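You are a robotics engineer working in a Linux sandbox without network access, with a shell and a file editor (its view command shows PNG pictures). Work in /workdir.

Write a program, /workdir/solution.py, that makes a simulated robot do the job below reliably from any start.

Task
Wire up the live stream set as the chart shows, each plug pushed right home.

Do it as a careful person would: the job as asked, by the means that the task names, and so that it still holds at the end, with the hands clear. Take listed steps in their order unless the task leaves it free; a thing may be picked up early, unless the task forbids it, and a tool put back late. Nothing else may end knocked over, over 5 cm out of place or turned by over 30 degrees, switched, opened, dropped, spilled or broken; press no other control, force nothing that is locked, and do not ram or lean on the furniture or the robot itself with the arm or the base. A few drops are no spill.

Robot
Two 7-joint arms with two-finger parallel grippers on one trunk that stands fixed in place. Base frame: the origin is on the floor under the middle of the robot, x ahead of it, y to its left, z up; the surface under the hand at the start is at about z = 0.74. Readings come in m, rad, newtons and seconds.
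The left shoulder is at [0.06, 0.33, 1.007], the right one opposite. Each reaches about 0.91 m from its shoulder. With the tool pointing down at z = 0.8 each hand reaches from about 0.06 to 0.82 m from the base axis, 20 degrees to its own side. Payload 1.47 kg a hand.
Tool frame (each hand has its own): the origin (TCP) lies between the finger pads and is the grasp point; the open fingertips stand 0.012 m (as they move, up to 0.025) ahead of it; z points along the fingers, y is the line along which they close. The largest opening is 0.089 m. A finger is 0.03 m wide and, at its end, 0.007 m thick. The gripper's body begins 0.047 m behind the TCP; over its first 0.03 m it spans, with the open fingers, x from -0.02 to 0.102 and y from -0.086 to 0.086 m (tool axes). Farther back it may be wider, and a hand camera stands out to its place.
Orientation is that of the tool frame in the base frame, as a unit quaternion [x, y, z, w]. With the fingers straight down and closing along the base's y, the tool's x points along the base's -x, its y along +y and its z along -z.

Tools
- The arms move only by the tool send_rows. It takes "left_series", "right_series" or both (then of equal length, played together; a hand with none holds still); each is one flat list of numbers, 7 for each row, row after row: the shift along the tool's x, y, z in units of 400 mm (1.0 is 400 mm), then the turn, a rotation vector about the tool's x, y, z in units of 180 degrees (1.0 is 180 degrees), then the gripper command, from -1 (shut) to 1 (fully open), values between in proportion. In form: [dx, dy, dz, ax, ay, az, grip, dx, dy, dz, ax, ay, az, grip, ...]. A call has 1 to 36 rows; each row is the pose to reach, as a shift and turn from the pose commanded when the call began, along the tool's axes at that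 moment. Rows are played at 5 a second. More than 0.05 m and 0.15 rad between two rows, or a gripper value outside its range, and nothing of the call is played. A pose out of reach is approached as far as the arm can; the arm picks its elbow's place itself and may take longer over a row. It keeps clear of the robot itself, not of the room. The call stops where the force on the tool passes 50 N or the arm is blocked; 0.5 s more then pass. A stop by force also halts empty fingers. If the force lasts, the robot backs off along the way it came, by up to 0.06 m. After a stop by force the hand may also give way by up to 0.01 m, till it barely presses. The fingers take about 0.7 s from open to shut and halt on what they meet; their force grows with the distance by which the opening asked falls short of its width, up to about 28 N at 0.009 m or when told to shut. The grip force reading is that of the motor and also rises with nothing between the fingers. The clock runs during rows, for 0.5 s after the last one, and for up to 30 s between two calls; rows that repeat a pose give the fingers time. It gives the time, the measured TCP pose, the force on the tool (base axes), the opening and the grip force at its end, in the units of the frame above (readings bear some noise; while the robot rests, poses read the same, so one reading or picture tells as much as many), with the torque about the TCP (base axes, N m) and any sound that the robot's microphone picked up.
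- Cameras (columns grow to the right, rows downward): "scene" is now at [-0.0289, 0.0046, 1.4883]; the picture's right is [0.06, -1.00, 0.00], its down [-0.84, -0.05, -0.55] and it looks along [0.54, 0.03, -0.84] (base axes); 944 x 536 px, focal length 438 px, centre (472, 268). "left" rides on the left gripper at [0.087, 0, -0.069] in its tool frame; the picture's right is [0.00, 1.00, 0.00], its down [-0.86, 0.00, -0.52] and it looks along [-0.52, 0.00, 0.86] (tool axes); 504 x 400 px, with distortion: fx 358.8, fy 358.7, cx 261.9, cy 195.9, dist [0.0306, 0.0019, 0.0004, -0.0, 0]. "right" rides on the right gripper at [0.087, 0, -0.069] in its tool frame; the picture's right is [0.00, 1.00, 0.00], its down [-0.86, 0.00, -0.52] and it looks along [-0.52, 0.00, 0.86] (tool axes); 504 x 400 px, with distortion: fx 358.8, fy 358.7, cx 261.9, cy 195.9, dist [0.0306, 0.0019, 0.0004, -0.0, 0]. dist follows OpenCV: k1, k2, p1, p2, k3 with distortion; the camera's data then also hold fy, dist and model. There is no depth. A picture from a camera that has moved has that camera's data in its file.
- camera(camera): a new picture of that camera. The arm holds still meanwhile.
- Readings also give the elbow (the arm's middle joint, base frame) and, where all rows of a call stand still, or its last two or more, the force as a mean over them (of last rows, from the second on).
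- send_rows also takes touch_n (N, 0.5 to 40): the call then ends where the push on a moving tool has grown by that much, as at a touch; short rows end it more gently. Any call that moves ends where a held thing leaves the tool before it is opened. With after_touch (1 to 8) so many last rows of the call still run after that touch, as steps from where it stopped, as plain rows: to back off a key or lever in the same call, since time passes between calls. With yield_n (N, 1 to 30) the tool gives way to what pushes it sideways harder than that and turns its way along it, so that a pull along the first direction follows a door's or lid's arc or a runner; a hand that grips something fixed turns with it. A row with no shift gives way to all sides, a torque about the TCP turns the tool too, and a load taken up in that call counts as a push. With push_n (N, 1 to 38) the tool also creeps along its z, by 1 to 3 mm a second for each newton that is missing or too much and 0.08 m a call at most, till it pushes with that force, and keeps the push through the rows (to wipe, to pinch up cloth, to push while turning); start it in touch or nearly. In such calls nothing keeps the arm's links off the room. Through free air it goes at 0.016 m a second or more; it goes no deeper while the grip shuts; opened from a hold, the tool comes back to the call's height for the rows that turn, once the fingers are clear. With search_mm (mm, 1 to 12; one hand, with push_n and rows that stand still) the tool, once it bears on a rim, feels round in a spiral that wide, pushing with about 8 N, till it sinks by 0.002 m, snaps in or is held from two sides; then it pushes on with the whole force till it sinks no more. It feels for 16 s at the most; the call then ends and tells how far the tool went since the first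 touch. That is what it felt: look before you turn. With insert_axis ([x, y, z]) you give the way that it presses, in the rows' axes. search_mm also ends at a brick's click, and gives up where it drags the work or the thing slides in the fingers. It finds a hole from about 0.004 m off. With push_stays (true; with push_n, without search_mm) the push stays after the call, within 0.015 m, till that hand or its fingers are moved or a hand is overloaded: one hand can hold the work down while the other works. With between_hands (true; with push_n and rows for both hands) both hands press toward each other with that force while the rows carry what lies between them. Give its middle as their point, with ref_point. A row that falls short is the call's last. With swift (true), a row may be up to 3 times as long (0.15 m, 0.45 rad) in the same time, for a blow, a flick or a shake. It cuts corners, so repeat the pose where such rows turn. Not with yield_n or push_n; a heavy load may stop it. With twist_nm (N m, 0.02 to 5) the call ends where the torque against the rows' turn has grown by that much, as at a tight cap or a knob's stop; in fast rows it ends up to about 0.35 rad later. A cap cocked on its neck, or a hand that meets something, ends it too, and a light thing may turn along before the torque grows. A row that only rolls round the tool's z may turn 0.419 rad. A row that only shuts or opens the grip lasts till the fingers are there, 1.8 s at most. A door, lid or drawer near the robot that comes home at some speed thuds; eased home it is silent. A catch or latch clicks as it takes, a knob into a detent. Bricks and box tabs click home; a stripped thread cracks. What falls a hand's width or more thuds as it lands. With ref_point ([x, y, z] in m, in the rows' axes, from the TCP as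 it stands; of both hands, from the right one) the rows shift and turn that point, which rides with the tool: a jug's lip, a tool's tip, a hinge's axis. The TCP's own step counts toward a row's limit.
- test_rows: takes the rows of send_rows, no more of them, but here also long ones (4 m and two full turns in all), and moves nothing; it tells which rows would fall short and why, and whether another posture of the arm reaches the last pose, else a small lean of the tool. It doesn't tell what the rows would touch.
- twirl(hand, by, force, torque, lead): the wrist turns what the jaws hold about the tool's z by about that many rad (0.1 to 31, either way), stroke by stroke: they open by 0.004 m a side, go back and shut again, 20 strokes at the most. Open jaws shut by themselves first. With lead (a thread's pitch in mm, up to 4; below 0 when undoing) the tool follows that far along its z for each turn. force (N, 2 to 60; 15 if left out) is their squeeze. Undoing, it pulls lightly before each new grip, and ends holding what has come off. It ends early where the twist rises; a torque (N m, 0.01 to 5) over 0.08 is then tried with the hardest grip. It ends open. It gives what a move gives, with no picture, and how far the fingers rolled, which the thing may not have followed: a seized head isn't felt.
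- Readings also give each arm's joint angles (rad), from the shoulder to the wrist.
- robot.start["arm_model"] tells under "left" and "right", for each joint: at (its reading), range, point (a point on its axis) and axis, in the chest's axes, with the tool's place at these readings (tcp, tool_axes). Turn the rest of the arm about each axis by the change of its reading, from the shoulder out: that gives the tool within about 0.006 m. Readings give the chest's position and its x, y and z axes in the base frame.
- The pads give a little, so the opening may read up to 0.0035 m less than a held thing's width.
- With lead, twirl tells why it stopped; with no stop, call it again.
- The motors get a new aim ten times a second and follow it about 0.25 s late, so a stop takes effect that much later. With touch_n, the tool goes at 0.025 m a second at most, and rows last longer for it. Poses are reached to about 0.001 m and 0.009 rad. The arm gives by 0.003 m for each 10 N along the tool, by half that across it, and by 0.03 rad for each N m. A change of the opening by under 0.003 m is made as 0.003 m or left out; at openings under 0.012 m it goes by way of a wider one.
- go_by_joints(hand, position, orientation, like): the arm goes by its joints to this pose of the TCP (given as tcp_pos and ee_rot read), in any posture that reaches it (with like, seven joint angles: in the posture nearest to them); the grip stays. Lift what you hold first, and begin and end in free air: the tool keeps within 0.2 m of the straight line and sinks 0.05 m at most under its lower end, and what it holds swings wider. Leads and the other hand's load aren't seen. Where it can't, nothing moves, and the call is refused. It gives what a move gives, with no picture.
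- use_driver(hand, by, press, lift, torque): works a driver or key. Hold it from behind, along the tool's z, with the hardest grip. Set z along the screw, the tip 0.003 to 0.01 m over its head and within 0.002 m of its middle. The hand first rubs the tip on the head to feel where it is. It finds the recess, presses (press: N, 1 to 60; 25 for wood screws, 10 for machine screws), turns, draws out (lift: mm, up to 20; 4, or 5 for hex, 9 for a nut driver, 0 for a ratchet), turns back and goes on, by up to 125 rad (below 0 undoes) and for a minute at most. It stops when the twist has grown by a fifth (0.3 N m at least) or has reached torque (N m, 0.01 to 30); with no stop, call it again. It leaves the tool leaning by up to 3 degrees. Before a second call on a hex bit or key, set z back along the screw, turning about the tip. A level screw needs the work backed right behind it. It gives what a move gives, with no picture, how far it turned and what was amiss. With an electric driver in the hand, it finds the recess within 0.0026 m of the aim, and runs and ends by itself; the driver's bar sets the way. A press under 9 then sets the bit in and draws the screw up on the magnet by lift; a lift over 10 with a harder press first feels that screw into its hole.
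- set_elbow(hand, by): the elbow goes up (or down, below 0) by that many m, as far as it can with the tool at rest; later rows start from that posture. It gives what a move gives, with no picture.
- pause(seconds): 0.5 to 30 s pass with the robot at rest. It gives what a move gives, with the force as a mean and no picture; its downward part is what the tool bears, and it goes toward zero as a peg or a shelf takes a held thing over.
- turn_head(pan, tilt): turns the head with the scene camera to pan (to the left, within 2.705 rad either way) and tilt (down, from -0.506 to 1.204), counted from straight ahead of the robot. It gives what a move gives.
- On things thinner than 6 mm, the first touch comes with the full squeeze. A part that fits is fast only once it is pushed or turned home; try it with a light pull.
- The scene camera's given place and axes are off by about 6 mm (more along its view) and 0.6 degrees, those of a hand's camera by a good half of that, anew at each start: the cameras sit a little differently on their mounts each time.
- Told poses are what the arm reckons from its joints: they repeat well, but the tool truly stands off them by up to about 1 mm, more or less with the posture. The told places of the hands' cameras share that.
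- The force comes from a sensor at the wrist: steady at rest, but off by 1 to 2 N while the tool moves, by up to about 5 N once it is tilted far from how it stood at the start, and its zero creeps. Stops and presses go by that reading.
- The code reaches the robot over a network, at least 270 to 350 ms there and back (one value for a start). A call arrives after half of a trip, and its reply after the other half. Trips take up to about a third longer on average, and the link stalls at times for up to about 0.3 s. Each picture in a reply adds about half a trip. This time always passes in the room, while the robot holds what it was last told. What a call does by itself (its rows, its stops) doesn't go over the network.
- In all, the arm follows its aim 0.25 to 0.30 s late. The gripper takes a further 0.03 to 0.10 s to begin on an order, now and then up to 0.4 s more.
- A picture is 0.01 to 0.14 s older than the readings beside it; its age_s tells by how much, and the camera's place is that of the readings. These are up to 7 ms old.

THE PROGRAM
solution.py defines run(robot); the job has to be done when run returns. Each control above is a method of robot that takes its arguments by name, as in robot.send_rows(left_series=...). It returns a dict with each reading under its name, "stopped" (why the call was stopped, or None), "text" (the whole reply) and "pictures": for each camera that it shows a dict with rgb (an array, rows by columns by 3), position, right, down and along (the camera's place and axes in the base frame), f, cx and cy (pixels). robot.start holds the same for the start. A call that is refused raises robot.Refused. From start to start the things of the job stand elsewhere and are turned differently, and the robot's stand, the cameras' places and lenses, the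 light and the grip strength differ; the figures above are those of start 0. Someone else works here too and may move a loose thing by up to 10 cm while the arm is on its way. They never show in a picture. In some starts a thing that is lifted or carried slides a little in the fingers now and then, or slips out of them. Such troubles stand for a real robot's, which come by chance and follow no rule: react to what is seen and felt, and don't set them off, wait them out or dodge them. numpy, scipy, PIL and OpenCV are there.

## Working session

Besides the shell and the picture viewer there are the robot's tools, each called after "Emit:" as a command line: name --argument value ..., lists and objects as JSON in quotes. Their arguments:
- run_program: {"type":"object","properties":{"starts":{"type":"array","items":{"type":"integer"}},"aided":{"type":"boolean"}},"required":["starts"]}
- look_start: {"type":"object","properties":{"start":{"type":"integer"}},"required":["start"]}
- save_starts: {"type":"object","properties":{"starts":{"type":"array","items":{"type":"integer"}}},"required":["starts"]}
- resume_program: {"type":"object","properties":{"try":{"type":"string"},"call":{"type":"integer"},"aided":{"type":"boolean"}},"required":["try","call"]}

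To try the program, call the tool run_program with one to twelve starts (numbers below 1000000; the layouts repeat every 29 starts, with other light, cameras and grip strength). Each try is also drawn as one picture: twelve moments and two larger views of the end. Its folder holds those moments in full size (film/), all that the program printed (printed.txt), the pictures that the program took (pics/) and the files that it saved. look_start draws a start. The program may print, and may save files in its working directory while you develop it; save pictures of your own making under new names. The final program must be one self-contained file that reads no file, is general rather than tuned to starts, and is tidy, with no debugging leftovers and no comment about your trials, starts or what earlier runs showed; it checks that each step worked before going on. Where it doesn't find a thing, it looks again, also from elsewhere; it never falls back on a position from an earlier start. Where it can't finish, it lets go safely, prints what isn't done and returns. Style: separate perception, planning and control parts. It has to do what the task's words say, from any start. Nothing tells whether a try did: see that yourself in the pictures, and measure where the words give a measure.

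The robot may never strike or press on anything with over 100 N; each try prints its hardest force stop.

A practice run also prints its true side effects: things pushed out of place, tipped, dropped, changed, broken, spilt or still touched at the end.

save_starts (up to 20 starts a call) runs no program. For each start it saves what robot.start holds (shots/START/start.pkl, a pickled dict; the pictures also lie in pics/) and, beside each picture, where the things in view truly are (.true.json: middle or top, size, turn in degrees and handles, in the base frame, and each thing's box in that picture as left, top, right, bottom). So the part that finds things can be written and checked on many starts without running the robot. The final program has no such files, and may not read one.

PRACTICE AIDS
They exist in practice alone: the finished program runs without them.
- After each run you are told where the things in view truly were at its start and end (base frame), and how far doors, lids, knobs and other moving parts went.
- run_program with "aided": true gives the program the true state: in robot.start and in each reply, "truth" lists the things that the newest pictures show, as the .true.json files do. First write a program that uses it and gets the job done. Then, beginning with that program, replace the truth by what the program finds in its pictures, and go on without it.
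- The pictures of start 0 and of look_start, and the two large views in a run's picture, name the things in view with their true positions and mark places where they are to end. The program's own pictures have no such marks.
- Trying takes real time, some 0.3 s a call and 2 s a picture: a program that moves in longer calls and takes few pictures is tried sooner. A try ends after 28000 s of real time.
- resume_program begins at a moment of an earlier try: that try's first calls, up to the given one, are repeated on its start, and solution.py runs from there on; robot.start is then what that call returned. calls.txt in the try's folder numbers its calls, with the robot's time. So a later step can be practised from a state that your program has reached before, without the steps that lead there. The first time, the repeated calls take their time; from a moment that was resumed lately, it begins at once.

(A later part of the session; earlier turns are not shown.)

```bash
cd /workdir && sed -n 1,380p src/p5_control.py
```

```text
# =============================================================================
# Control
# =============================================================================

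TOOL_IN_HAND = Pose(np.zeros(3), np.diag([-1.0, 1.0, -1.0]))
ROW_UNITS = np.array([0.4] * 3 + [np.pi] * 3)
MAX_ROWS = 36
REST_POSTURE = (-0.1, -0.7, -0.4, 2.55, -0.3, 1.3, -2.2)     # joint angles at the parking place
REACHING_POSTURE = (0.0, 0.4, 0.4, 2.0, -0.15, 1.0, -2.0)    # and with the elbow up and forward
STEADYING_FORCE = 24.0
HOME_GAP = 0.7 * MM          # a plug that is seen nearer than this is home
LOOSENED_GAP = 2.2 * MM      # one that was felt to be home counts as home up to this
MAX_SETBACKS = 12            # for one plug
MAX_SHOVE = 0.038            # a device that has been pushed back this far is left alone


class Setback(Exception):
    """A step didn't work out, and the plug has to be taken up anew."""


class Arm:
    """One arm with its gripper and camera."""

    def __init__(self, robot, name):
        self.robot, self.name = robot, name
        self.snapped = False         # whether a plug was heard to snap home
        self.read(robot.start)
        self.aim, self.asked_opening, self.free_force = self.pose, MAX_OPENING, self.force
        self.camera_fix = Pose(np.zeros(3), np.eye(3))
        self.white, self.view = None, None

    @property
    def load(self):
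        """The force with which the hand pushes."""
        return self.free_force - self.force

    def listen(self, reply):
        self.snapped |= "snap" in str(reply.get("heard"))

    def read(self, reply):
        axes = Rotation.from_quat(reply[self.name + "_ee_rot"]).as_matrix()
        self.pose = Pose(np.array(reply[self.name + "_tcp_pos"]), axes) @ TOOL_IN_HAND
        self.force = np.array(reply[self.name + "_contact_force"])
        self.opening = reply[self.name + "_width"]
        self.joints = np.array(reply[self.name + "_joint angles"])
        self.listen(reply)

    def series(self, poses):
        start, grip = self.aim @ TOOL_IN_HAND, 2 * self.asked_opening / MAX_OPENING - 1
        rows = [np.r_[start.change_to(pose @ TOOL_IN_HAND) / ROW_UNITS, grip] for pose in poses]
        return {self.name + "_series": np.concatenate(rows).tolist()}

    def can_reach(self, poses):
        path = interpolate(self.name, [self.aim, *poses], 0.5, 1.5)
        verdict = self.robot.test_rows(**self.series(path))
        trace("      test", self.name, mm(poses[-1].pos), deg(hand_angles(self.name, poses[-1])), verdict["text"][:200])
        return "every row is in reach" in verdict

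    def play(self, poses, **options):
        """Send poses as rows. Returns why the arm was stopped, or None."""
        while poses:
            within = [np.linalg.norm(self.aim.change_to(pose)[3:]) < 2.6 for pose in poses[:MAX_ROWS]]
            count = (within + [False]).index(False)
            reply = self.robot.send_rows(**self.series(poses[:count]), **options)
            self.read(reply)
            trace_reply(self, poses[count - 1], reply)
            if reply["stopped"]:
                self.aim = self.pose
                return reply["stopped"]
            fell_short = "out of reach" in reply["text"]
            self.aim, poses = self.pose if fell_short else poses[count - 1], poses[count:]
        return None

    def move(self, *waypoints, step=0.04, opening=None, settle=1):
        """Go through waypoints in free air. The next move is reckoned from where this one really ends."""
        if opening is not None:
            self.asked_opening = opening
        path = interpolate(self.name, [self.aim, *waypoints], step)
        stopped = self.play(path + path[-1:] * settle)
        if stopped:
            raise Setback(f"the {self.name} hand was stopped: {stopped}")
        self.aim, self.free_force = self.pose, self.force

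    def swing_to(self, pose, posture):
        """Go to a pose by the joints, to get there in about this posture. Where that is refused, stay."""
        tool = pose @ TOOL_IN_HAND
        with suppress(self.robot.Refused):
            self.read(self.robot.go_by_joints(hand=self.name, position=tool.pos.tolist(), like=list(posture),
                                              orientation=Rotation.from_matrix(tool.axes).as_quat().tolist()))
        self.aim = self.pose
        trace("      swung", self.name, mm(self.pose.pos), mm(self.pose.pos - pose.pos), self.joints)

    def mend_posture(self):
        """At the parking place: unwind the shoulder, if it has come round toward where its joints end."""
        if abs(self.joints - REST_POSTURE)[[0, 2]].max() > 0.6:
            self.swing_to(self.aim, REST_POSTURE)

    def feel_through(self, *waypoints, force, step=4 * MM):
        """Go slowly through waypoints, until the hand meets that force. Tells whether it did."""
        return self.play(interpolate(self.name, [self.aim, *waypoints], step), touch_n=force) is not None

    def grip(self, opening):
        self.asked_opening = opening
        self.play([self.aim] * 3)

    def shift_for(self, force):
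        """The change of aim that makes the hand push with this force on what it touches."""
        return arm_give(self.name, self.pose.pos) @ (force - self.load)

    def press_down(self, force):
        """Build up a downward force on what the hand touches. Tells whether that bears it."""
        start = self.pose.pos
        for _ in range(10):
            shift = self.shift_for(-1.15 * force * UP)
            shift *= min(6 * MM / np.linalg.norm(shift), 1.0)
            if self.play(interpolate(self.name, [self.aim, self.aim.shifted(shift)], 2 * MM)):
                return False
            if np.linalg.norm(self.pose.pos - start) > 8 * MM:
                return False
            if -self.load[2] > force:
                break
        return True

    def relax(self):
        """Stop pushing."""
        if np.linalg.norm(self.load) > 3:
            self.play(interpolate(self.name, [self.aim, self.pose], 3 * MM))

    def picture(self):
        reply = self.robot.camera(camera=self.name)
        self.listen(reply)
        return reply["pictures"][self.name]

    def look(self):
        picture = self.picture()
        self.view = View(picture, told_camera_pose(picture) @ self.camera_fix, self.white)
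        self.view.hide_fingers(self.pose @ TOOL_IN_HAND, self.opening)
        trace_view(self.name, self.view, self)
        return self.view

    def calibrate(self):
        """Find how the camera sits on the hand, by looking at the fingers against the table."""
        for x, y in ((0.40, 0.30), (0.43, 0.20), (0.39, 0.38)):
            shots = []
            for opening in (MAX_OPENING, 0.04):
                self.move(level_hand([x, y * SIDE[self.name], 0.83]), opening=opening, settle=4)
                shots.append((self.picture(), self.opening))
            self.white = table_white(shots[0][0])
            told = (self.pose @ TOOL_IN_HAND).inverse() @ told_camera_pose(shots[-1][0])
            mount = calibrate_mount(shots, told)
            trace("calibrate", self.name, mount and mm(mount.pos - told.pos), self.white)
            if mount is not None:
                self.camera_fix = told.inverse() @ mount
                return


class Job:
    """The wiring job, with what is known of the set so far."""

    def __init__(self, robot):
        self.robot = robot
        self.arms = {name: Arm(robot, name) for name in HANDS}
        self.devices = {}
        self.gaps = {}               # for each plug that is in its socket, how far it is from home
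        self.felt_home = set()       # the links whose plugs have snapped in, or have stood the hardest push
        self.setbacks, self.regrips = Counter(), Counter()
        self.shoved = Counter()      # for each device, how far it has been pushed back
        self.doubts = []             # plugs at which something went wrong
        self.scene_fix = np.zeros(6)
        self.scene = None

    @property
    def obstacles(self):
        return list(self.devices.values())

    def neighbours(self, link):
        return [device for name, device in self.devices.items() if name != link.device]

    def seat(self, link):
        return self.devices[link.device].seat(link.label)

    def seated(self, link):
        return Plug(link.lead, link.kind, self.seat(link))

    def empty_links(self, lead):
        return [link for link in CHART if link.lead == lead and link not in self.gaps]

    def unfinished(self):
        return [link for link in CHART if link not in self.felt_home and self.gaps.get(link, np.inf) >= HOME_GAP]

    def other(self, arm):
        return next(other for other in self.arms.values() if other is not arm)

    # ---- Getting about

    def park(self, arm):
        goal = parking_pose(arm.name)
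        if np.linalg.norm(arm.pose.pos - goal.pos) > 0.02:
            arm.move(*route(arm.name, arm.aim, goal, self.obstacles), opening=MAX_OPENING, settle=0)
            arm.mend_posture()

    def travel(self, arm, goal, *beyond, **options):
        self.park(self.other(arm))
        arm.move(*route(arm.name, arm.aim, goal, self.obstacles), *beyond, **options)

    def let_go(self, arm):
        arm.relax()
        arm.grip(min(max(arm.opening + 0.012, 0.02), MAX_OPENING))
        arm.move(raised(arm.aim), step=0.02, settle=0)

    def withdraw(self, arm):
        """Leave the wiring slowly, and shed a cord that is felt to hang on the fingers."""
        start = arm.aim
        for twist in (0.0, 0.7, 1.4):
            turned = kept_clear(Pose(start.pos, turn(start.yaw + twist * SIDE[arm.name])), self.obstacles)
            arm.move(turned, opening=MAX_OPENING, settle=4)
            if not arm.feel_through(turned.shifted([min(0.36 - turned.pos[0], 0.0), 0.0, 0.15]), force=4, step=0.02):
                return
            arm.move(turned, opening=0.04)

    # ---- Looking round

    def look_from(self, arm, pose):
        self.travel(arm, pose, opening=MAX_OPENING)
        return arm.look()

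    def look_at_scene(self):
        for arm in self.arms.values():
            self.park(arm)
        picture = self.robot.camera(camera="scene")["pictures"]["scene"]
        self.scene = View(picture, told_camera_pose(picture).nudged(self.scene_fix), table_white(picture))
        trace_view("scene", self.scene, None)

    def overviews(self):
        """Views of the table: first the head's of all of it, then the hands' piece by piece."""
        yield self.scene
        for y in (0.40, 0.14, -0.14, -0.40):
            yield self.look_from(self.arms[hand_for((0.0, y))], level_hand([0.40, y, 0.97]))

    def measure(self, rough, nearest=0.06):
        """Take a near look at a device. Tells whether it was found."""
        middle = rough.front_point(0.0, 0.0)
        for distance, left in ((nearest, 0.0), (nearest + 0.02, 0.04), (nearest + 0.02, -0.04)):
            pose = front_look_pose(middle, rough.yaw / 2, distance, self.obstacles).ahead(0.0, left, 0.01)
            device = measure_device(self.look_from(self.arms[hand_for(middle)], pose), rough, 0.04)
            trace("device", rough.kind.name, dev(rough), dev(device))
            if device is not None:
                self.devices[device.kind.name] = device
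                return True
        return False

    def survey(self, names):
        """Find these devices, wherever they stand now."""
        missing = set(names)
        for view in self.overviews():
            rough = {name: device for name, device in find_devices(view).items() if name in missing}
            self.devices.update(rough)
            missing -= {name for name, device in rough.items() if self.measure(device)}
            if view is self.scene and len(rough) == len(DEVICES) and not missing:
                self.scene_fix += scene_correction(view, rough, self.devices)
                trace("scene fix", mm(self.scene_fix[:3]), deg(self.scene_fix[3:]))
            if not missing:
                return
        raise Setback("not found: " + ", ".join(sorted(missing)))

    def look_round(self):
        """Take a new picture of the whole table, and find again any device that has been moved."""
        before = self.scene
        self.look_at_scene()
        lost = [device.kind.name for device in self.obstacles
                if has_moved(before, self.scene, device) and not self.measure(device, nearest=0.11)]
        if lost:
            self.survey(lost)

    # ---- Choosing a plug

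    def loose_plugs(self, view, lead):
        """The plugs of a lead that a view shows outside the sockets, by the link that each is to make."""
        links = self.empty_links(lead)
        matches = find_plugs(view, lead, {link.kind for link in links}, (0.50, 0.0), (0.26, 0.66), 2 * MM)
        matches.sort(key=lambda match: 0.1 * self.doubt(match[1]) - match[0])
        trace("  loose", lead, [(round(score, 2), plug.kind.name, mm(plug.middle[:2]), deg(plug.pose.yaw)) for score, plug in matches[:len(links) + 1]])
        return pair_up(links, [plug for score, plug in matches if score > 0.55], self.devices)

    def doubt(self, plug):
        return sum(other.lead == plug.lead and np.linalg.norm(other.middle - plug.middle) < 0.02
                   for other in self.doubts)

    def reluctance(self, link, loose, view):
        """Why not to take a plug next: it has given trouble, it is hemmed in, or its cord would hinder others."""
        mate = link.mate
        buried = burying(self.seated(link), loose.get(mate, self.seated(mate)), loose.values())
        out_of_turn = 0.0 if mate in self.gaps else 0.5 if CHART.index(link) < CHART.index(mate) else 1.2
        hemmed_in = min(crowding(view, loose[link]) / 0.04, 1.0)
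        errands = [(plug, self.seat(other)) for other, plug in loose.items()]
        fence = fencing(self.seated(link), self.seated(mate), errands) * (5.0 if mate in self.gaps else 1.0)
        trace("  rank", link, "buried %.2f" % buried, "hemmed %.2f" % hemmed_in, "fence", fence)
        trouble = 3 * (self.setbacks[link] // 2)
        return trouble + 4 * hemmed_in + 2 * buried + fence + out_of_turn + 0.02 * CHART.index(link)

    def hide_known(self, view):
        """Hide the devices and the plugs in them, but not the empty sockets, from which a plug may hang."""
        for device in self.obstacles:
            view.hide_device(device, 4 * MM)
        for link in set(CHART) - set(self.gaps):
            view.hide(self.seated(link).corners(0.012), hidden=False)
        for link, gap in self.gaps.items():
            view.hide(self.seated(link).at(self.seat(link).ahead(-gap)).corners(4 * MM))

    def choose_plug(self, links):
        """The loose plug to go on with, and its link."""
        self.look_round()
        for view in self.overviews():
            self.hide_known(view)
            loose = {link: plug for lead in sorted({link.lead for link in links})
                     for link, plug in self.loose_plugs(view, lead) if link in links}
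            if loose:
                link = min(loose, key=lambda link: self.reluctance(link, loose, view))
                return link, loose[link]
        raise Setback("no loose plug is in sight")

    # ---- Picking it up

    def look_about(self, arm, place, offsets):
        return [self.look_from(arm, plug_look_pose(place, offset, self.obstacles)) for offset in offsets]

    def examine(self, arm, rough):
        """Look at a plug from three sides. Returns the views, the plug, and whether they agree on how it lies."""
        kinds = {link.kind for link in self.empty_links(rough.lead)}
        views = self.look_about(arm, rough.middle, PLUG_LOOKS[:1])
        near = [plug for _, plug in find_plugs(views[0], rough.lead, kinds, rough.middle, (0.02, 0.02), 1 * MM)
                if np.linalg.norm(plug.middle - rough.middle) < 0.03]
        if not near:
            raise Setback("the plug isn't where it was seen")
        views += self.look_about(arm, near[0].middle, PLUG_LOOKS[1:])
        plug = measure_plug(views, near[0], kinds)
        trace("  examined", plug and (plug.kind.name, mm(plug.middle), deg(plug.pose.yaw), "rough off", mm(rough.middle - plug.middle)))
        return views, plug or near[0], plug is not None

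    def arms_for(self, link):
        """Both arms, the better for this socket first. A flat plug's hand has to leave the other room on the device."""
        outward = 0.0 if link.kind.is_round else -2 * DEVICES[link.device].socket(link.label).offset
        first = self.arms[hand_for(self.seat(link).ahead(0.0, outward).pos)]
        return first, self.other(first)

    def plan_firm_grasp(self, link, plug, cords):
        """An arm and a grasp with which a plug can be taken and pushed home, or None."""
        seat = self.seat(link)
        for lean in LEANS:
            for grasp, arm in product(firm_grasps(plug, cords, self.obstacles, lean), self.arms_for(link)):
                if arm.can_reach([raised(grasp.pose), grasp.pose, raised(grasp.hand_at(seat)),
                                  *map(grasp.hand_at, rocked_poses(link.kind, seat))]):
                    return arm, grasp
        return None

    def plan_laying_out(self, link, plug, cords, unclear):
        """An arm, a grasp and a place with which a plug can be moved to where it is easier to take, or None.

        If it is unclear how the plug lies, it is taken by its cord and set down aslant, to fall on a broad side.
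        """
        anchor = self.seated(link.mate) if link.mate in self.gaps else None
        slant = 35 * DEG if unclear and not link.kind.is_round else 0.0
        for grasp in loose_grasps(plug, cords, self.obstacles, by_cord=unclear):
            places = resting_places(self.scene, plug, grasp, self.seat(link), self.obstacles, anchor)
            for place, arm in product(places[:9:4], self.arms_for(link)):
                place = place.rolled(-slant * SIDE[arm.name])
                goal = over_table(grasp.hand_at(place))
                if clearance(goal, 0.03, self.obstacles) > 5 * MM and arm.can_reach([grasp.pose, goal]):
                    return arm, grasp, place
        return None

    def close_on(self, arm, grasp):
        self.travel(arm, grasp.pose.ahead(0.0, 0.0, 0.025), opening=grasp.opening, settle=2)
        if np.linalg.norm(grasp.pose.to_inner(arm.pose.pos)[:2]) > 5 * MM:
            raise Setback("the hand doesn't get there")
        arm.feel_through(grasp.pose, force=6)
        if arm.pose.pos[2] - grasp.pose.pos[2] > 2 * MM:
            raise Setback("the fingers came down on something")
        arm.grip(0.0)
        trace("  width", mm(arm.opening), "z", mm(arm.pose.pos[2] - grasp.pose.pos[2]))
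```

```bash
cd /workdir && sed -n 380,740p src/p5_control.py
```

```text
        trace("  width", mm(arm.opening), "z", mm(arm.pose.pos[2] - grasp.pose.pos[2]))
        if arm.opening < 1 * MM:
            raise Setback("the fingers shut on nothing")

    def pick_up(self, arm, plug, grasp):
        """Take a plug firmly. Returns the grasp as it has turned out."""
        self.close_on(arm, grasp)
        if abs(arm.opening - plug.kind.width) > 1 * MM:
            raise Setback("the fingers didn't shut on the plug alone")
        expected = (arm.pose @ grasp.hold).shifted(UP * (grasp.pose.pos[2] - arm.pose.pos[2]))
        held = measure_held(arm.look(), plug.at(expected), 0.3)
        if held is None:
            raise Setback("the plug isn't seen between the fingers")
        return replace(grasp, hold=arm.pose.inverse() @ held.pose)

    def put_down(self, arm, grasp, place):
        goal = over_table(grasp.hand_at(place))
        self.travel(arm, goal.shifted(0.015 * UP), step=0.025)
        arm.feel_through(goal, force=4)
        self.let_go(arm)

    def lay_out(self, arm, link, plug, views, unclear):
        """Move a plug that can't be taken firmly as it lies: by its body if that is free, else by its cord."""
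        cords = cord_tops(views, plug, 0.06)
        plan = self.plan_laying_out(link, plug, cords, unclear)
        if plan is None or not plan[1].free:
            views = views + self.look_about(arm, plug.pose.to_outer([-0.12, 0.0, 0.0]), PLUG_LOOKS)
            cords = cord_tops(views, plug, 0.2)
            plan = self.plan_laying_out(link, plug, cords, unclear)
        if plan is None:
            raise Setback("no hand can take the plug")
        arm, grasp, place = plan
        trace_grasp(link, arm, plug, grasp, place, cords)
        self.close_on(arm, grasp)
        arm.move(drawn_out(arm.aim, plug, self.obstacles), step=0.015, settle=0)
        self.put_down(arm, grasp, place)

    # ---- Plugging it in

    def sight_socket(self, arm, link, grasp):
        """Carry the plug to its socket, and measure the device from beside it, where the fingers hide little."""
        for left in (0.05, -0.05, 0.07):
            before = self.seat(link).ahead(-link.kind.pin_length - 0.02, left * SIDE[arm.name])
            self.travel(arm, kept_clear(raised(grasp.hand_at(before)), self.obstacles), step=0.03)
            view, known = arm.look(), self.devices[link.device]
            device = measure_device(view, known, 0.11)
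            trace("  sight", dev(known), dev(device))
            if device is not None:
                self.devices[link.device] = device
                if np.hypot(device.x - known.x, device.y - known.y) < 0.015:
                    return view
        raise Setback("the socket isn't where it was seen")

    def check_hold(self, arm, link, grasp, view):
        expected = self.seated(link).at(arm.pose @ grasp.hold)
        held = measure_held(view, expected, 2.0)
        if held is None or abs(arm.opening - link.kind.width) > 1 * MM:
            raise Setback("the plug has slipped")
        slid, tipped = np.linalg.norm(held.middle - expected.middle), expected.pose.change_to(held.pose)[4]
        if slid > 3 * MM or abs(tipped) > 7 * DEG:
            raise Setback("the plug has slid in the fingers")

    def felt_gap(self, arm, link, grasp):
        return -self.seat(link).to_inner((arm.pose @ grasp.hold).pos)[0]

    def watch_gap(self, arm, link, grasp, earlier_gap):
        """Look how far the held plug is from home. A device that can't be made out is taken to have given way."""
        known, earlier, view = self.devices[link.device], arm.view, arm.look()
        ahead, leftward, _ = self.seat(link).to_inner((arm.pose @ grasp.hold).pos)
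        device = (track_front(earlier, view, known, link.label, leftward)
                  or refine_front(view, known, (4 * MM, 2.5 * MM), 1 * DEG)[0]
                  or known.moved(max(earlier_gap + ahead, 0.0), 0.0))
        self.devices[link.device] = device
        self.shoved[link.device] += known.frame.to_inner(device.frame.pos)[0]
        felt = self.felt_gap(arm, link, grasp)
        seen = measure_gap(view, self.seated(link), felt, 0.2)
        trace("  watch creep", mm(self.shoved[link.device]), dev(device), "felt", mm(felt), "seen", seen and mm(seen), "snap", arm.snapped)
        return felt if seen is None else seen

    def push(self, arm, link, grasp, effort, force, advance, swings):
        seat = self.seat(link)
        crept = seat.pos[2] - (arm.pose @ grasp.hold).pos[2]      # a plug that is borne down on creeps up the pads
        grasp = replace(grasp, hold=grasp.hold.shifted(crept * UP))
        load = arm.shift_for(force * seat.axes[:, 0] - effort.bearing_on(link.kind) * UP)
        poses = stroke(link.kind, arm.aim @ grasp.hold, load, advance, swings, effort.rocking)
        if arm.play([grasp.hand_at(pose) for pose in poses]):
            raise Setback("the push was stopped")

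    def work_in(self, arm, link, grasp, effort, gap):
        """Rock and push the held plug on till it snaps home or sticks, or something gives way. Returns the gap left."""
        start, lowest, level = self.seat(link).pos, arm.pose.pos[2] - max(effort.creep, 3 * MM), 0
        progress = 4 * MM if link.kind.is_round and effort is GENTLE else 1 * MM
        for _ in range(10):
            advance = np.clip(progress, 0.0, max(gap, 0.0)) + 0.8 * MM
            self.push(arm, link, grasp, effort, effort.forces[level], advance, 3)
            if arm.snapped:
                self.push(arm, link, grasp, effort, min(np.linalg.norm(arm.load), effort.forces[0]), 0.8 * MM, 1)
            before, gap = gap, self.watch_gap(arm, link, grasp, gap)
            progress = before - gap
            level += progress < 0.5 * MM
            gave_way = np.linalg.norm(self.seat(link).pos - start) > effort.creep or arm.pose.pos[2] < lowest
            if arm.snapped or level == len(effort.forces) or gave_way or gap < -2.5 * MM:
                break
        if arm.snapped or (effort is STEADIED and level == len(effort.forces) and gap < 1.5 * MM):
            self.felt_home.add(link)
        return gap

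    def steadying_plans(self, arm, link, grasp, gap):
        """How far to roll the held plug away from the other hand, and the way on which that can get onto the device."""
        helper, device = self.other(arm), self.devices[link.device]
        for roll in np.array((0.45, 0.25, 0.0) if link.kind.is_round else (0.0,)) * SIDE[helper.name]:
            home = self.seat(link).rolled(roll)
            pushed = (home.ahead(-gap), *rocked_poses(link.kind, home, STEADIED.rocking))
            poses = [grasp.hand_at(pose) for pose in pushed]
            room = min(clearance(pose, link.kind.width, self.neighbours(link)) for pose in poses)
            if (roll == 0 or room > 5 * MM) and arm.can_reach(poses):
                taken = np.vstack([pose.to_outer(hand_points(link.kind.width)) for pose in poses])
                ways = steadying_ways(helper.name, helper.aim, device, link.label, self.obstacles, taken)
                for way in islice(ways, 20):
                    if helper.can_reach([*interpolate(helper.name, way, 0.08, 0.25), way[-1].shifted(-0.015 * UP)]):
                        trace_hold(link, helper, device, roll, way[-1], taken)
                        yield roll, way

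    def roll_plug(self, arm, grasp, angle):
        if angle:
            plug = arm.aim @ grasp.hold
            arm.play([grasp.hand_at(plug.rolled(part)) for part in np.linspace(0.0, angle, 6)])

    def steady(self, helper, way):
        """Set a hand's shut fingers on a device and press it onto the table. Tells whether that worked."""
        _, ready, beside, hover, pose = way
        helper.move(ready, opening=0.0, settle=2)
        touched = helper.feel_through(beside, hover, force=8, step=0.02)
        if touched or np.linalg.norm(helper.pose.pos - hover.pos) > 4 * MM:
            return False
        helper.free_force = helper.force
        helper.feel_through(pose.shifted(-8 * MM * UP), force=4)
        trace("  steady touch", mm(helper.pose.pos - pose.pos))
        return abs(helper.pose.pos[2] - pose.pos[2]) < 6 * MM and helper.press_down(STEADYING_FORCE)

    def leave_device(self, helper, way):
        """Go back along a way, from the place on it that the hand is nearest to."""
        helper.relax()
        nearest = min(range(len(way) - 1), key=lambda index: np.linalg.norm(way[index].pos - helper.pose.pos))
        helper.move(way[nearest], step=0.01, settle=0)
        if nearest:
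            helper.move(*way[nearest - 1::-1], step=0.03, settle=0)

    def work_steadied(self, arm, link, grasp, gap):
        """Push the held plug on while the other hand holds its device. Returns the gap left, or None if it can't."""
        helper = self.other(arm)
        helper.swing_to(waiting_pose(helper.name, self.devices[link.device], self.obstacles), REACHING_POSTURE)
        for roll, way in islice(self.steadying_plans(arm, link, grasp, gap), 3):
            self.roll_plug(arm, grasp, roll)
            try:
                if self.steady(helper, way):
                    return self.work_in(arm, link, grasp, STEADIED, gap)
            finally:
                arm.relax()
                self.leave_device(helper, way)
                self.roll_plug(arm, grasp, -roll)
        return None

    def work_home(self, arm, link, grasp):
        """Push the held plug home, if need be while the other hand holds its device. Returns the gap that is left."""
        gap = self.work_in(arm, link, grasp, GENTLE, self.felt_gap(arm, link, grasp))
        if link in self.felt_home or not has_entered(link.kind, gap):
            return gap
        trace("  DOWN")
        gap = self.work_in(arm, link, grasp, BEARING_DOWN, gap)
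        binds = link.kind.is_round and stays_in(link.kind, gap)      # a new grip frees it sooner than force does
        if link in self.felt_home or (binds and self.regrips[link] % 2 == 0):
            return gap
        arm.relax()
        grasp = replace(grasp, hold=arm.pose.inverse() @ self.seat(link).ahead(-gap))
        left = self.work_steadied(arm, link, grasp, gap)
        self.park(self.other(arm))
        if left is None:
            trace("  UNSTEADIED")
            return gap if binds else self.work_in(arm, link, grasp, UNSTEADIED, gap)
        return left

    def plug_in(self, arm, link, grasp):
        kind, sighted = link.kind, None
        for offset in AIM_OFFSETS:
            way = []
            if sighted is None or np.linalg.norm(self.seat(link).pos - sighted) > 2 * MM:
                self.check_hold(arm, link, grasp, self.sight_socket(arm, link, grasp))
                sighted = self.seat(link).pos
                way.append(raised(grasp.hand_at(self.seat(link).ahead(-kind.pin_length - 13 * MM))))
            far, near, close, home = (grasp.hand_at(self.seat(link).ahead(-gap, *offset))
                                      for gap in (*(kind.pin_length + np.array([13, 6, 3]) * MM), 0.0))
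            arm.move(*way, far, near, step=0.02, settle=2)
            self.check_hold(arm, link, grasp, arm.look())
            arm.snapped = False
            arm.feel_through(close, home, force=6)
            if abs(arm.opening - kind.width) > 1.5 * MM:
                raise Setback("the plug has slipped")
            gap = self.felt_gap(arm, link, grasp)
            trace("  touch", mm(offset), "depth", mm(kind.pin_length - gap), "at", mm(self.seat(link).to_inner((arm.pose @ grasp.hold).pos)))
            if has_entered(kind, gap) or kind is USB_C:
                gap = self.work_home(arm, link, grasp)
            if link in self.felt_home or stays_in(kind, gap):
                self.gaps[link] = 0.0 if link in self.felt_home else max(gap, HOME_GAP)
                self.let_go(arm)
                return
            arm.move(far, step=5 * MM, settle=0)
        raise Setback("the plug doesn't find the socket")

    def lay_aside(self, arm, link, grasp):
        """Put a plug that is still in the fingers back on the table."""
        if arm.opening > 6 * MM:
            arm.move(arm.aim.shifted(-0.015 * heading(arm.aim.yaw)), step=5 * MM, settle=0)
            places = resting_places(self.scene, self.seated(link), grasp, self.seat(link), self.obstacles)
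            self.put_down(arm, grasp, places[0] if places else grasp.pose @ grasp.hold)

    def connect(self, link, rough):
        """Take a loose plug to its socket."""
        looker = self.arms[hand_for(self.seat(link).pos + rough.middle)]
        views, plug, measured = self.examine(looker, rough)
        if plug.kind is not link.kind:
            link = next(other for other in self.empty_links(link.lead) if other.kind is plug.kind)
        cords, unclear = cord_tops(views, plug, 0.06), not measured or self.doubt(rough) % 3 == 2
        plan = None if unclear else self.plan_firm_grasp(link, plug, cords)
        if plan is None:
            self.lay_out(looker, link, plug, views, unclear)
            raise Setback("the plug had to be laid out first")
        arm, grasp = plan
        trace_grasp(link, arm, plug, grasp, None, cords)
        grasp = self.pick_up(arm, plug, grasp)
        try:
            self.plug_in(arm, link, grasp)
        except Setback:
            self.lay_aside(arm, link, grasp)
            raise

    # ---- Checking

    def inspect(self, link):
        """Look how far a plug is in its socket, and note it."""
        for distance, left in ((0.03, 0.0), (0.04, 0.04), (0.04, -0.04)):
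            seat = self.seat(link)
            pose = front_look_pose(seat.ahead(0.0, left).pos, seat.yaw, distance, self.obstacles)
            view = self.look_from(self.arms[hand_for(seat.pos)], pose)
            device = measure_device(view, self.devices[link.device], 0.03)
            trace("inspect", link, dev(self.devices[link.device]), dev(device))
            if device is None:
                continue
            self.devices[link.device] = device
            gaps = (measure_gap(view, self.seated(link), expected, 0.38)
                    for expected in (self.gaps[link], *np.arange(0.0, link.kind.pin_length, 4 * MM)))
            gap = next((gap for gap in gaps if gap is not None), None)
            if gap is not None:
                self.gaps[link] = max(gap, 0.0)
                if gap > LOOSENED_GAP:
                    self.felt_home.discard(link)
                return
        if device is None:
            raise Setback("the socket can't be seen")
        del self.gaps[link]
        self.felt_home.discard(link)

    def press_again(self, link):
        """Grip a plug that is partly in its socket, and work it home."""
        self.inspect(link)
        if link not in self.gaps or self.shoved[link.device] > MAX_SHOVE:
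            return
        if self.gaps[link] < HOME_GAP and self.regrips[link] > 1:
            return
        self.regrips[link] += 1
        arm, plug = self.arms_for(link)[0], self.seat(link).ahead(-self.gaps[link])
        for lean in LEANS:
            grasp = socket_grasp(link.kind, plug, lean)
            if arm.can_reach([grasp.hand_at(pose) for pose in rocked_poses(link.kind, self.seat(link))]):
                break
        self.close_on(arm, grasp)
        arm.snapped = False
        arm.look()
        self.gaps[link] = max(self.work_home(arm, link, grasp), HOME_GAP)
        self.let_go(arm)

    # ---- The whole job

    def attempt(self, links, action, *arguments):
        """Do a step for some links and return its result. After a setback, count it and free the hands."""
        try:
            return action(*arguments)
        except (Setback, self.robot.Refused) as setback:
            trace("SETBACK", [str(link) for link in links], setback)
            self.setbacks.update(links)
            self.free_hands()
        return None

    def free_hands(self):
        for arm in self.arms.values():
            if arm.pose.pos[2] < TRAVEL_Z - 5 * MM or arm.asked_opening == 0.0:
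                self.let_go(arm)
            if arm.asked_opening < MAX_OPENING:
                self.withdraw(arm)

    def step(self, links):
        """Bring one of these links nearer to being made."""
        started = [link for link in links if link in self.gaps]
        if started:
            self.setbacks[started[0]] += 2
            self.attempt([], self.press_again, started[0])
            return
        choice = self.attempt(links, self.choose_plug, links)
        if choice is not None:
            link, plug = choice
            trace("NEXT", link)
            self.attempt([link], self.connect, link, plug)
            self.doubts.append(plug)

    def prepare(self):
        self.robot.turn_head(pan=0.0, tilt=0.9)
        for arm in self.arms.values():
            arm.move(level_hand([0.38, 0.30 * SIDE[arm.name], 0.98]), settle=0)
        for arm in self.arms.values():
            arm.calibrate()
        self.look_at_scene()
        self.survey(DEVICES)

    def stand_clear(self):
        self.free_hands()
        for arm in self.arms.values():
            self.park(arm)

    def do(self):
        self.prepare()
        checked = False
        while True:
            links = [link for link in self.unfinished() if self.setbacks[link] < MAX_SETBACKS]
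            if links:
                self.step(links)
                checked = False
            elif checked:
                return
            else:
                self.attempt([], self.look_round)
                for link in sorted(self.gaps, key=lambda link: -self.seat(link).pos[1]):
                    self.attempt([link], self.inspect, link)
                checked = True


def run(robot):
    job = Job(robot)
    for stage in (job.do, job.stand_clear):
        try:
            stage()
        except (Setback, robot.Refused) as trouble:
            print("Stopped:", trouble)
    for link in job.unfinished():
        print("Not done:", link)
```

```bash
cd /workdir && cat src/p3_plugs.py; cat dev/build.py dev/hooks.py; cat dev/t40.py
```

```text
# =============================================================================
# Perception: leads and plugs
# =============================================================================

@dataclass(frozen=True, eq=False)
class Plug:
    lead: str
    kind: PlugKind
    pose: Pose

    @property
    def middle(self):
        return self.pose.to_outer([-self.kind.length / 2, 0.0, 0.0])

    @property
    def tail(self):
        return self.pose.to_outer([-self.kind.length - SLEEVE_LENGTH, 0.0, 0.0])

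    def at(self, pose):
        return Plug(self.lead, self.kind, pose)

    def corners(self, margin):
        """The corners of a box about its body and sleeve."""
        kind = self.kind
        half = np.array([kind.width, kind.height]) / 2 + margin
        return self.pose.to_outer(box_corners((-kind.length - SLEEVE_LENGTH, margin), *zip(-half, half)))


@lru_cache(maxsize=None)
def plug_pattern(kind, yaw, step):
    """Weights for a plug seen from above, centred on its body: positive on it, negative around it."""
    local = table_grid((0, 0), [kind.length / 2 + 20 * MM] * 2, step, 0.0) @ turn(yaw)
    along, across = local[..., 0], abs(local[..., 1])
    beside, beyond = across - kind.width / 2, abs(along) - kind.length / 2
    body = (beside < -0.5 * MM) & (beyond < -0.5 * MM)
    tail = (along < 0) & (beyond > 0) & (beyond < 18 * MM)
    parts = ((body, 0.42), (tail & (across < 1.6 * MM), 0.08),
             ((beyond < 0) & (beside > 1.5 * MM) & (beside < 5 * MM), -0.22),
             (tail & (beyond > 4 * MM) & (across > 5 * MM) & (across < 9 * MM), -0.12),
             ((along > 0) & (beyond > 4 * MM) & (beyond < 14 * MM) & (across < 5 * MM), -0.16))
    return sum(part * weight / part.sum() for part, weight in parts).astype(np.float32)


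def search_plugs(view, lead, kind, middle, reach, step):
    """Plugs of one lead and kind that lie within reach of a place: (score, plug). A clear plug scores near 1."""
    grid = table_grid(middle, np.add(reach, 0.03), step, TABLE_Z + kind.height / 2)
    own = np.clip(view.sample(view.cover[lead], grid) / 0.3 - 1, -1, 1)
    others = view.sample(view.any_lead(but=lead), grid)
    known = (view.sample(view.unhidden, grid) > 0.5) & ((others < 0.3) | (own > 0))
    signs = np.where(known, own, -0.2).astype(np.float32)
    yaws = np.arange(-180, 180, 10) * DEG
    scores = np.array([cv2.filter2D(signs, -1, plug_pattern(kind, yaw, step)) for yaw in yaws])
    best = scores.max(axis=0)
    found = []
    while best.max() > 0.4 and len(found) < 4:
        place = np.unravel_index(best.argmax(), best.shape)
        around = scores[(slice(None), *place)]
        index = around.argmax()
        yaw = yaws[index] + 10 * DEG * peak_offset(around.take([index - 1, index, index + 1], mode="wrap"))
        found.append((float(best[place]), Plug(lead, kind, Pose(grid[place], turn(yaw)).ahead(kind.length / 2))))
        for taken in (grid[place], grid[place] - 0.015 * heading(yaw)):
            best[np.linalg.norm(grid - taken, axis=-1) < 0.018] = 0
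    return found


def find_plugs(view, lead, kinds, middle, reach, step):
    """The plugs of a lead that lie within reach of a place, each as the kind that suits it best; best first."""
    matches = [match for kind in kinds for match in search_plugs(view, lead, kind, middle, reach, step)]
    distinct = []
    for score, plug in sorted(matches, key=lambda match: -match[0]):
        if all(np.linalg.norm(plug.middle - other.middle) > 0.02 for _, other in distinct):
            distinct.append((score, plug))
    return distinct


def crowding(view, plug):
    """The share of the room for the fingers at a plug that other leads take up."""
    room = plug.pose.to_outer(table_grid((-0.018, 0.0), (0.019, plug.kind.width / 2 + 0.011), 1.5 * MM, 0.0))
    return float(np.mean(view.sample(view.any_lead(but=plug.lead), room) > 0.25))


@lru_cache(maxsize=None)
def plug_parts(kind):
    """The body and the sleeve as convex shapes: (corners, radius of the rounding about them)."""
    angles = np.arange(24) * np.pi / 12

    def ring(x, radius):
        return np.c_[np.full(24, x), radius * np.cos(angles), radius * np.sin(angles)]

    ends = (-kind.rounding, kind.rounding - kind.length)
    half_width, half_height = kind.width / 2 - kind.rounding, kind.height / 2 - kind.rounding
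    if kind.is_round:
        body = np.vstack([ring(x, half_width) for x in ends])
    else:
        body = np.array([(x, y * half_width, z * half_height) for x in ends for y in (-1, 1) for z in (-1, 1)])
    sleeve = np.vstack([ring(-kind.length, SLEEVE_RADII[0]), ring(-kind.length - SLEEVE_LENGTH, SLEEVE_RADII[1])])
    return (body, kind.rounding), (sleeve, 0.0)


def plug_outline(view, kind, pose):
    """Points along a plug's outline: their place in the plug, the way out in the picture, and the rounding in pixels."""
    points, outward, rounding = [], [], []
    for corners, radius in plug_parts(kind):
        pixels = view.project(pose.to_outer(corners)).astype(np.float32)
        hull = cv2.convexHull(pixels, returnPoints=False).ravel()
        for a, b in zip(hull, np.roll(hull, -1)):
            side = pixels[b] - pixels[a]
            count = int(np.clip(np.linalg.norm(side) / 3, 1, 12))
            points += [corners[a] + (corners[b] - corners[a]) * (i + 0.5) / count for i in range(count)]
            outward += [unit(np.array([side[1], -side[0]]))] * count
            rounding += [radius] * count
    depth = view.pose.to_inner(pose.to_outer(points))[:, 2]
    return np.array(points), np.array(outward), np.array(rounding) * view.focal[0] / depth


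def fit_plug(views, plug, spread_mm, spread_deg, reaches=(8, 4, 2.5)):
    """A plug as its outline in some views places it, and the share of the outline that fits in the worst.

    The spreads tell how far it may be from where it is expected, along and about its own axes.
    """
    lead, kind, expected = plug.lead, plug.kind, plug.pose
    change = np.zeros(7)                 # the last unknown is how much blur swells the outline
    spread = np.r_[np.multiply(spread_mm, MM), np.multiply(spread_deg, DEG), 0.3]
    for reach in reaches:
        pose, traced = expected.nudged(change[:6]), []
        for view in views:
            points, outward, rounding = plug_outline(view, kind, pose)
            pixels = view.project(pose.to_outer(points)) + rounding[:, None] * outward
            edges, rise = find_edges(-cv2.GaussianBlur(view.tint[lead], (0, 0), 0.7), pixels, outward, reach)
            inside, outside = (read_pixels(view.cover[lead], edges + side * outward) for side in (-2.5, 3))
            clear = view.sees(edges, 4) & (rise > 0.01) & (inside > 0.5) & (outside < 0.5)
            traced.append((view, points[clear], outward[clear],
                           edges[clear] - (rounding[:, None] * outward)[clear], len(points)))

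        def misses_by_view(trial):
            pose = expected.nudged(trial[:6])
            return [((view.project(pose.to_outer(points)) - edges) * outward).sum(axis=1) + trial[6]
                    for view, points, outward, edges, _ in traced]
        change = robust_fit(lambda trial: np.concatenate(misses_by_view(trial)), change, spread, noise=reach / 5)
    fitting = min(np.sum(abs(misses) < 1.0) / count for misses, (*_, count) in zip(misses_by_view(change), traced))
    return plug.at(expected.nudged(change[:6])), fitting


def measure_plug(views, rough, kinds):
    """A loose plug from some near views, or None. One that nearly lies flat is taken to do so."""
    fits = []
    for kind in kinds:
        flat = Pose(np.r_[rough.middle[:2], TABLE_Z + kind.height / 2], turn(rough.pose.yaw)).ahead(kind.length / 2)
        lying, _ = fit_plug(views, Plug(rough.lead, kind, flat), (4, 4, 0.01), (0.01, 0.01, 10))
        free, fitting = fit_plug(views, lying, (4, 4, 4), (0.01 if kind.is_round else 8, 10, 10))
        change = lying.pose.change_to(free.pose)
        trace("  measure", kind.name, round(fitting, 2), mm(free.middle - lying.middle), deg(change[3:]))
        is_flat = free.middle[2] - lying.middle[2] < 2.2 * MM and abs(change[4]) < 5.5 * DEG
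        fits.append((fitting, lying if is_flat else free))
    fitting, plug = max(fits, key=lambda fit: fit[0])
    return plug if fitting > 0.25 else None


def lead_votes(view, plug):
    """For each lead, 1 where a view shows it, -1 where it plainly isn't, and 0 where it may be hidden.

    The plug itself doesn't count as a part of its lead.
    """
    own = np.zeros(view.grey.shape, np.uint8)
    for corners, radius in plug_parts(plug.kind):
        outline = cv2.convexHull(view.project(plug.pose.to_outer(corners)).round().astype(np.int32))
        cv2.fillConvexPoly(own, outline, 1)
        cv2.polylines(own, [outline], True, 1, thickness=7 + int(4 * radius / MM))
    empty = (view.any_lead() < 0.45) & (own == 0)
    return {lead: (np.float32((cover > 0.45) & ((own == 0) | (lead != plug.lead))) - empty) * view.unhidden
            for lead, cover in view.cover.items()}


def cord_tops(views, plug, reach):
    """For each lead, points on the upper side of its cord about a plug: where the views agree that it is."""
    votes = [lead_votes(view, plug) for view in views]
    grid = table_grid(plug.middle, (reach, reach), 1 * MM, TABLE_Z)
    heights = {lead: np.zeros(grid.shape[:2]) for lead in LEAD_COLOURS}
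    for height in np.arange(2, 40, 2.5) * MM:
        pixels = [np.clip(view.project(grid + height * UP), -9, 9999).astype(np.float32) for view in views]
        for lead in LEAD_COLOURS:
            cast = np.array([cv2.remap(vote[lead], at, None, cv2.INTER_LINEAR) for vote, at in zip(votes, pixels)])
            agreed = (cast.min(axis=0) > -0.5) & ((cast > 0.5).sum(axis=0) >= (1 if height < 3 * MM else 2))
            heights[lead][agreed] = height
    return {lead: (grid + top[..., None] * UP)[top > 0] for lead, top in heights.items()}


def follow_cord(plug, tops):
    """Poses along a plug's own cord, each pointing toward the plug, for as far as the cord is seen."""
    place, way, lost = plug.tail, -heading(plug.pose.yaw), 0
    seen = [place]
    while lost < 4 and len(seen) < 22:
        ahead = place + 9 * MM * way
        near = tops[np.linalg.norm((tops - ahead)[:, :2], axis=1) < 7 * MM]
        lost = 0 if len(near) > 15 else lost + 1
        if not lost:
            ahead = near.mean(axis=0)
            way = unit(way + unit((ahead - place) * [1, 1, 0]))
            seen.append(ahead)
        place = ahead
    return [Pose(np.r_[here[:2], TABLE_Z], turn(np.arctan2(*(nearer - farther)[1::-1])))
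            for nearer, here, farther in zip(seen, seen[1:], seen[2:])]


def measure_held(view, expected, pitch_spread_deg):
    """A plug between the fingers, or None. One view can't tell its height from its place, so the height is kept."""
    plug, fitting = fit_plug([view], expected, (3, 0.3, 0.05), (0.01, pitch_spread_deg, 1))
    trace("  held", round(fitting, 2), mm(expected.pose.change_to(plug.pose)[:3]), deg(expected.pose.change_to(plug.pose)[3:]))
    return plug if fitting > 0.2 else None


def measure_gap(view, seated, expected_gap, least_fitting):
    """How far a plug in a socket is from being home, or None if too little of its outline is seen there."""
    plug, fitting = fit_plug([view], seated.at(seated.pose.ahead(-expected_gap)), (3, 1, 0.2), (1, 3, 2))
    trace("  gap fit", round(fitting, 2), mm(seated.pose.change_to(plug.pose)[:3]), deg(seated.pose.change_to(plug.pose)[3:]))
    return -seated.pose.to_inner(plug.pose.pos)[0] if fitting > least_fitting else None


import sys,glob,re
src=''.join(open(f).read() for f in sorted(glob.glob('/workdir/src/p*.py')))
if len(sys.argv)>1 and sys.argv[1]=='final':
    src=''.join(l for l in src.splitlines(True) if not re.match(r'\s*trace(_\w+)?\(',l))
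else:
    src+=open('/workdir/dev/hooks.py').read()
compile(src,'solution.py','exec')
open('/workdir/solution.py','w').write(src); print(len(src.splitlines()),'lines')


# ---- dev hooks
import pickle as _pickle, time as _time
np.set_printoptions(suppress=True, linewidth=200)
_LOG = {'f': None, 'n': 0, 't': 0.0, 'truth': None}
def mm(v): return np.round(np.asarray(v, float) * 1000, 1).tolist()
def deg(v): return np.round(np.asarray(v, float) / DEG, 1).tolist()
def dev(d): return None if d is None else (mm(d.x), mm(d.y), deg(d.yaw))
def trace(*a):
    if _LOG['f'] is None: _LOG['f'] = open('log.txt', 'w')
    _LOG['f'].write(' '.join(str(x) for x in a) + '\n'); _LOG['f'].flush()
def trace_reply(arm, goal, reply):
    _LOG['t'] = reply['time']
    extra = [(k, v) for k, v in reply.items() if not k.startswith(('left', 'right', 'chest', 'head', 'text', 'pict', 'time', 'truth', 'stops')) and v is not None]
    extra += [(k, v) for k, v in reply.items() if 'reach' in k]
    e = goal.change_to(arm.pose)
    trace('      .', arm.name[0], reply['time'], mm(arm.pose.pos), deg(hand_angles(arm.name, arm.pose)), 'err', mm(e[:3]), deg(np.linalg.norm(e[3:])), 'F', np.round(arm.force @ arm.pose.axes, 1).tolist(), 'w', mm(arm.opening), 'J', np.round(reply[arm.name + '_joint angles'], 1).tolist(), str(extra)[:230] if extra else '')
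def trace_view(name, view, arm):
    _LOG['n'] += 1
    trace('      view', _LOG['n'], name)
    rgb = np.clip(view.rgb * 150, 0, 255).round().astype(np.uint8)
    _pickle.dump(dict(name=name, png=cv2.imencode('.png', rgb)[1], pos=view.pose.pos, axes=view.pose.axes, focal=view.focal, centre=view.centre, dist=view.distortion,
                      hand=arm and (arm.pose.pos, arm.pose.axes), opening=arm and arm.opening), open('view_%03d.pkl' % _LOG['n'], 'wb'))
def trace_grasp(link, arm, plug, grasp, place, cords):
    trace('  grasp', link, arm.name, 'firm' if grasp.firm else 'LOOSE' if grasp.free else 'BLOCKED', 'cost %.1f' % grasp.cost, 'open', mm(grasp.opening), 'angles', deg(hand_angles(arm.name, grasp.pose)), 'hold', mm(grasp.hold.pos), 'place', place and mm(place.pos))
    _pickle.dump(dict(lead=plug.lead, kind=plug.kind.name, plug=(plug.pose.pos, plug.pose.axes), hand=(grasp.pose.pos, grasp.pose.axes), opening=grasp.opening, cords=np.vstack(list(cords.values()))), open('grasp_%03d.pkl' % _LOG['n'], 'wb'))
def trace_hold(link, helper, device, roll, pose, taken):
    hp = pose.to_outer(hand_points(0.0)); f = hp[hand_points(0.0)[:, 2] < 0]
    trace('  hold', link, helper.name, 'roll', round(roll, 2), 'spot', mm(device.frame.to_inner(f[f[:, 2].argmin()])[:2]), 'z', np.round(pose.axes[:, 2], 2), 'cam', np.round(-pose.axes[:, 0], 2), 'room', mm(KDTree(taken).query(hp)[0].min()))
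from ld2 import *
import solution as S
from solution import *
for st,sc,vs in ((139,96,range(99,105)),(143,96,range(97,103))):
    views=[lv2(30,st,n) for n in vs]; scene=lv2(30,st,sc)
    views=[v[0] if isinstance(v,tuple) else v for v in views]; scene=scene[0] if isinstance(scene,tuple) else scene
    devs=devices_of(30,st)
    rough=find_plugs(views[0],'green',{MINI_JACK},(0.6,0.108),(0.02,0.02),1*MM)[0][1]
    plug=measure_plug(views[:3],rough,{MINI_JACK})
    cords=cord_tops(views,plug,0.2)
    pieces=follow_cord(plug,cords['green']); print(st,[mm(p.pos[:2]) for p in pieces])
    for g in cord_grasps(plug,cords): print(mm(g.pose.pos),round(g.cost,1),g.free,mm(g.hold.pos))
    anchor=Plug('green',MINI_JACK,devs['mixer'].seat('LIVE'))
    for g in loose_grasps(plug,cords,list(devs.values()),False):
        pl=resting_places(scene,plug,g,devs['phone dock'].seat('AUDIO'),list(devs.values()),anchor)
        print(' G',mm(g.pose.pos),deg(g.pose.yaw),round(g.cost,1),g.free,len(pl))
```

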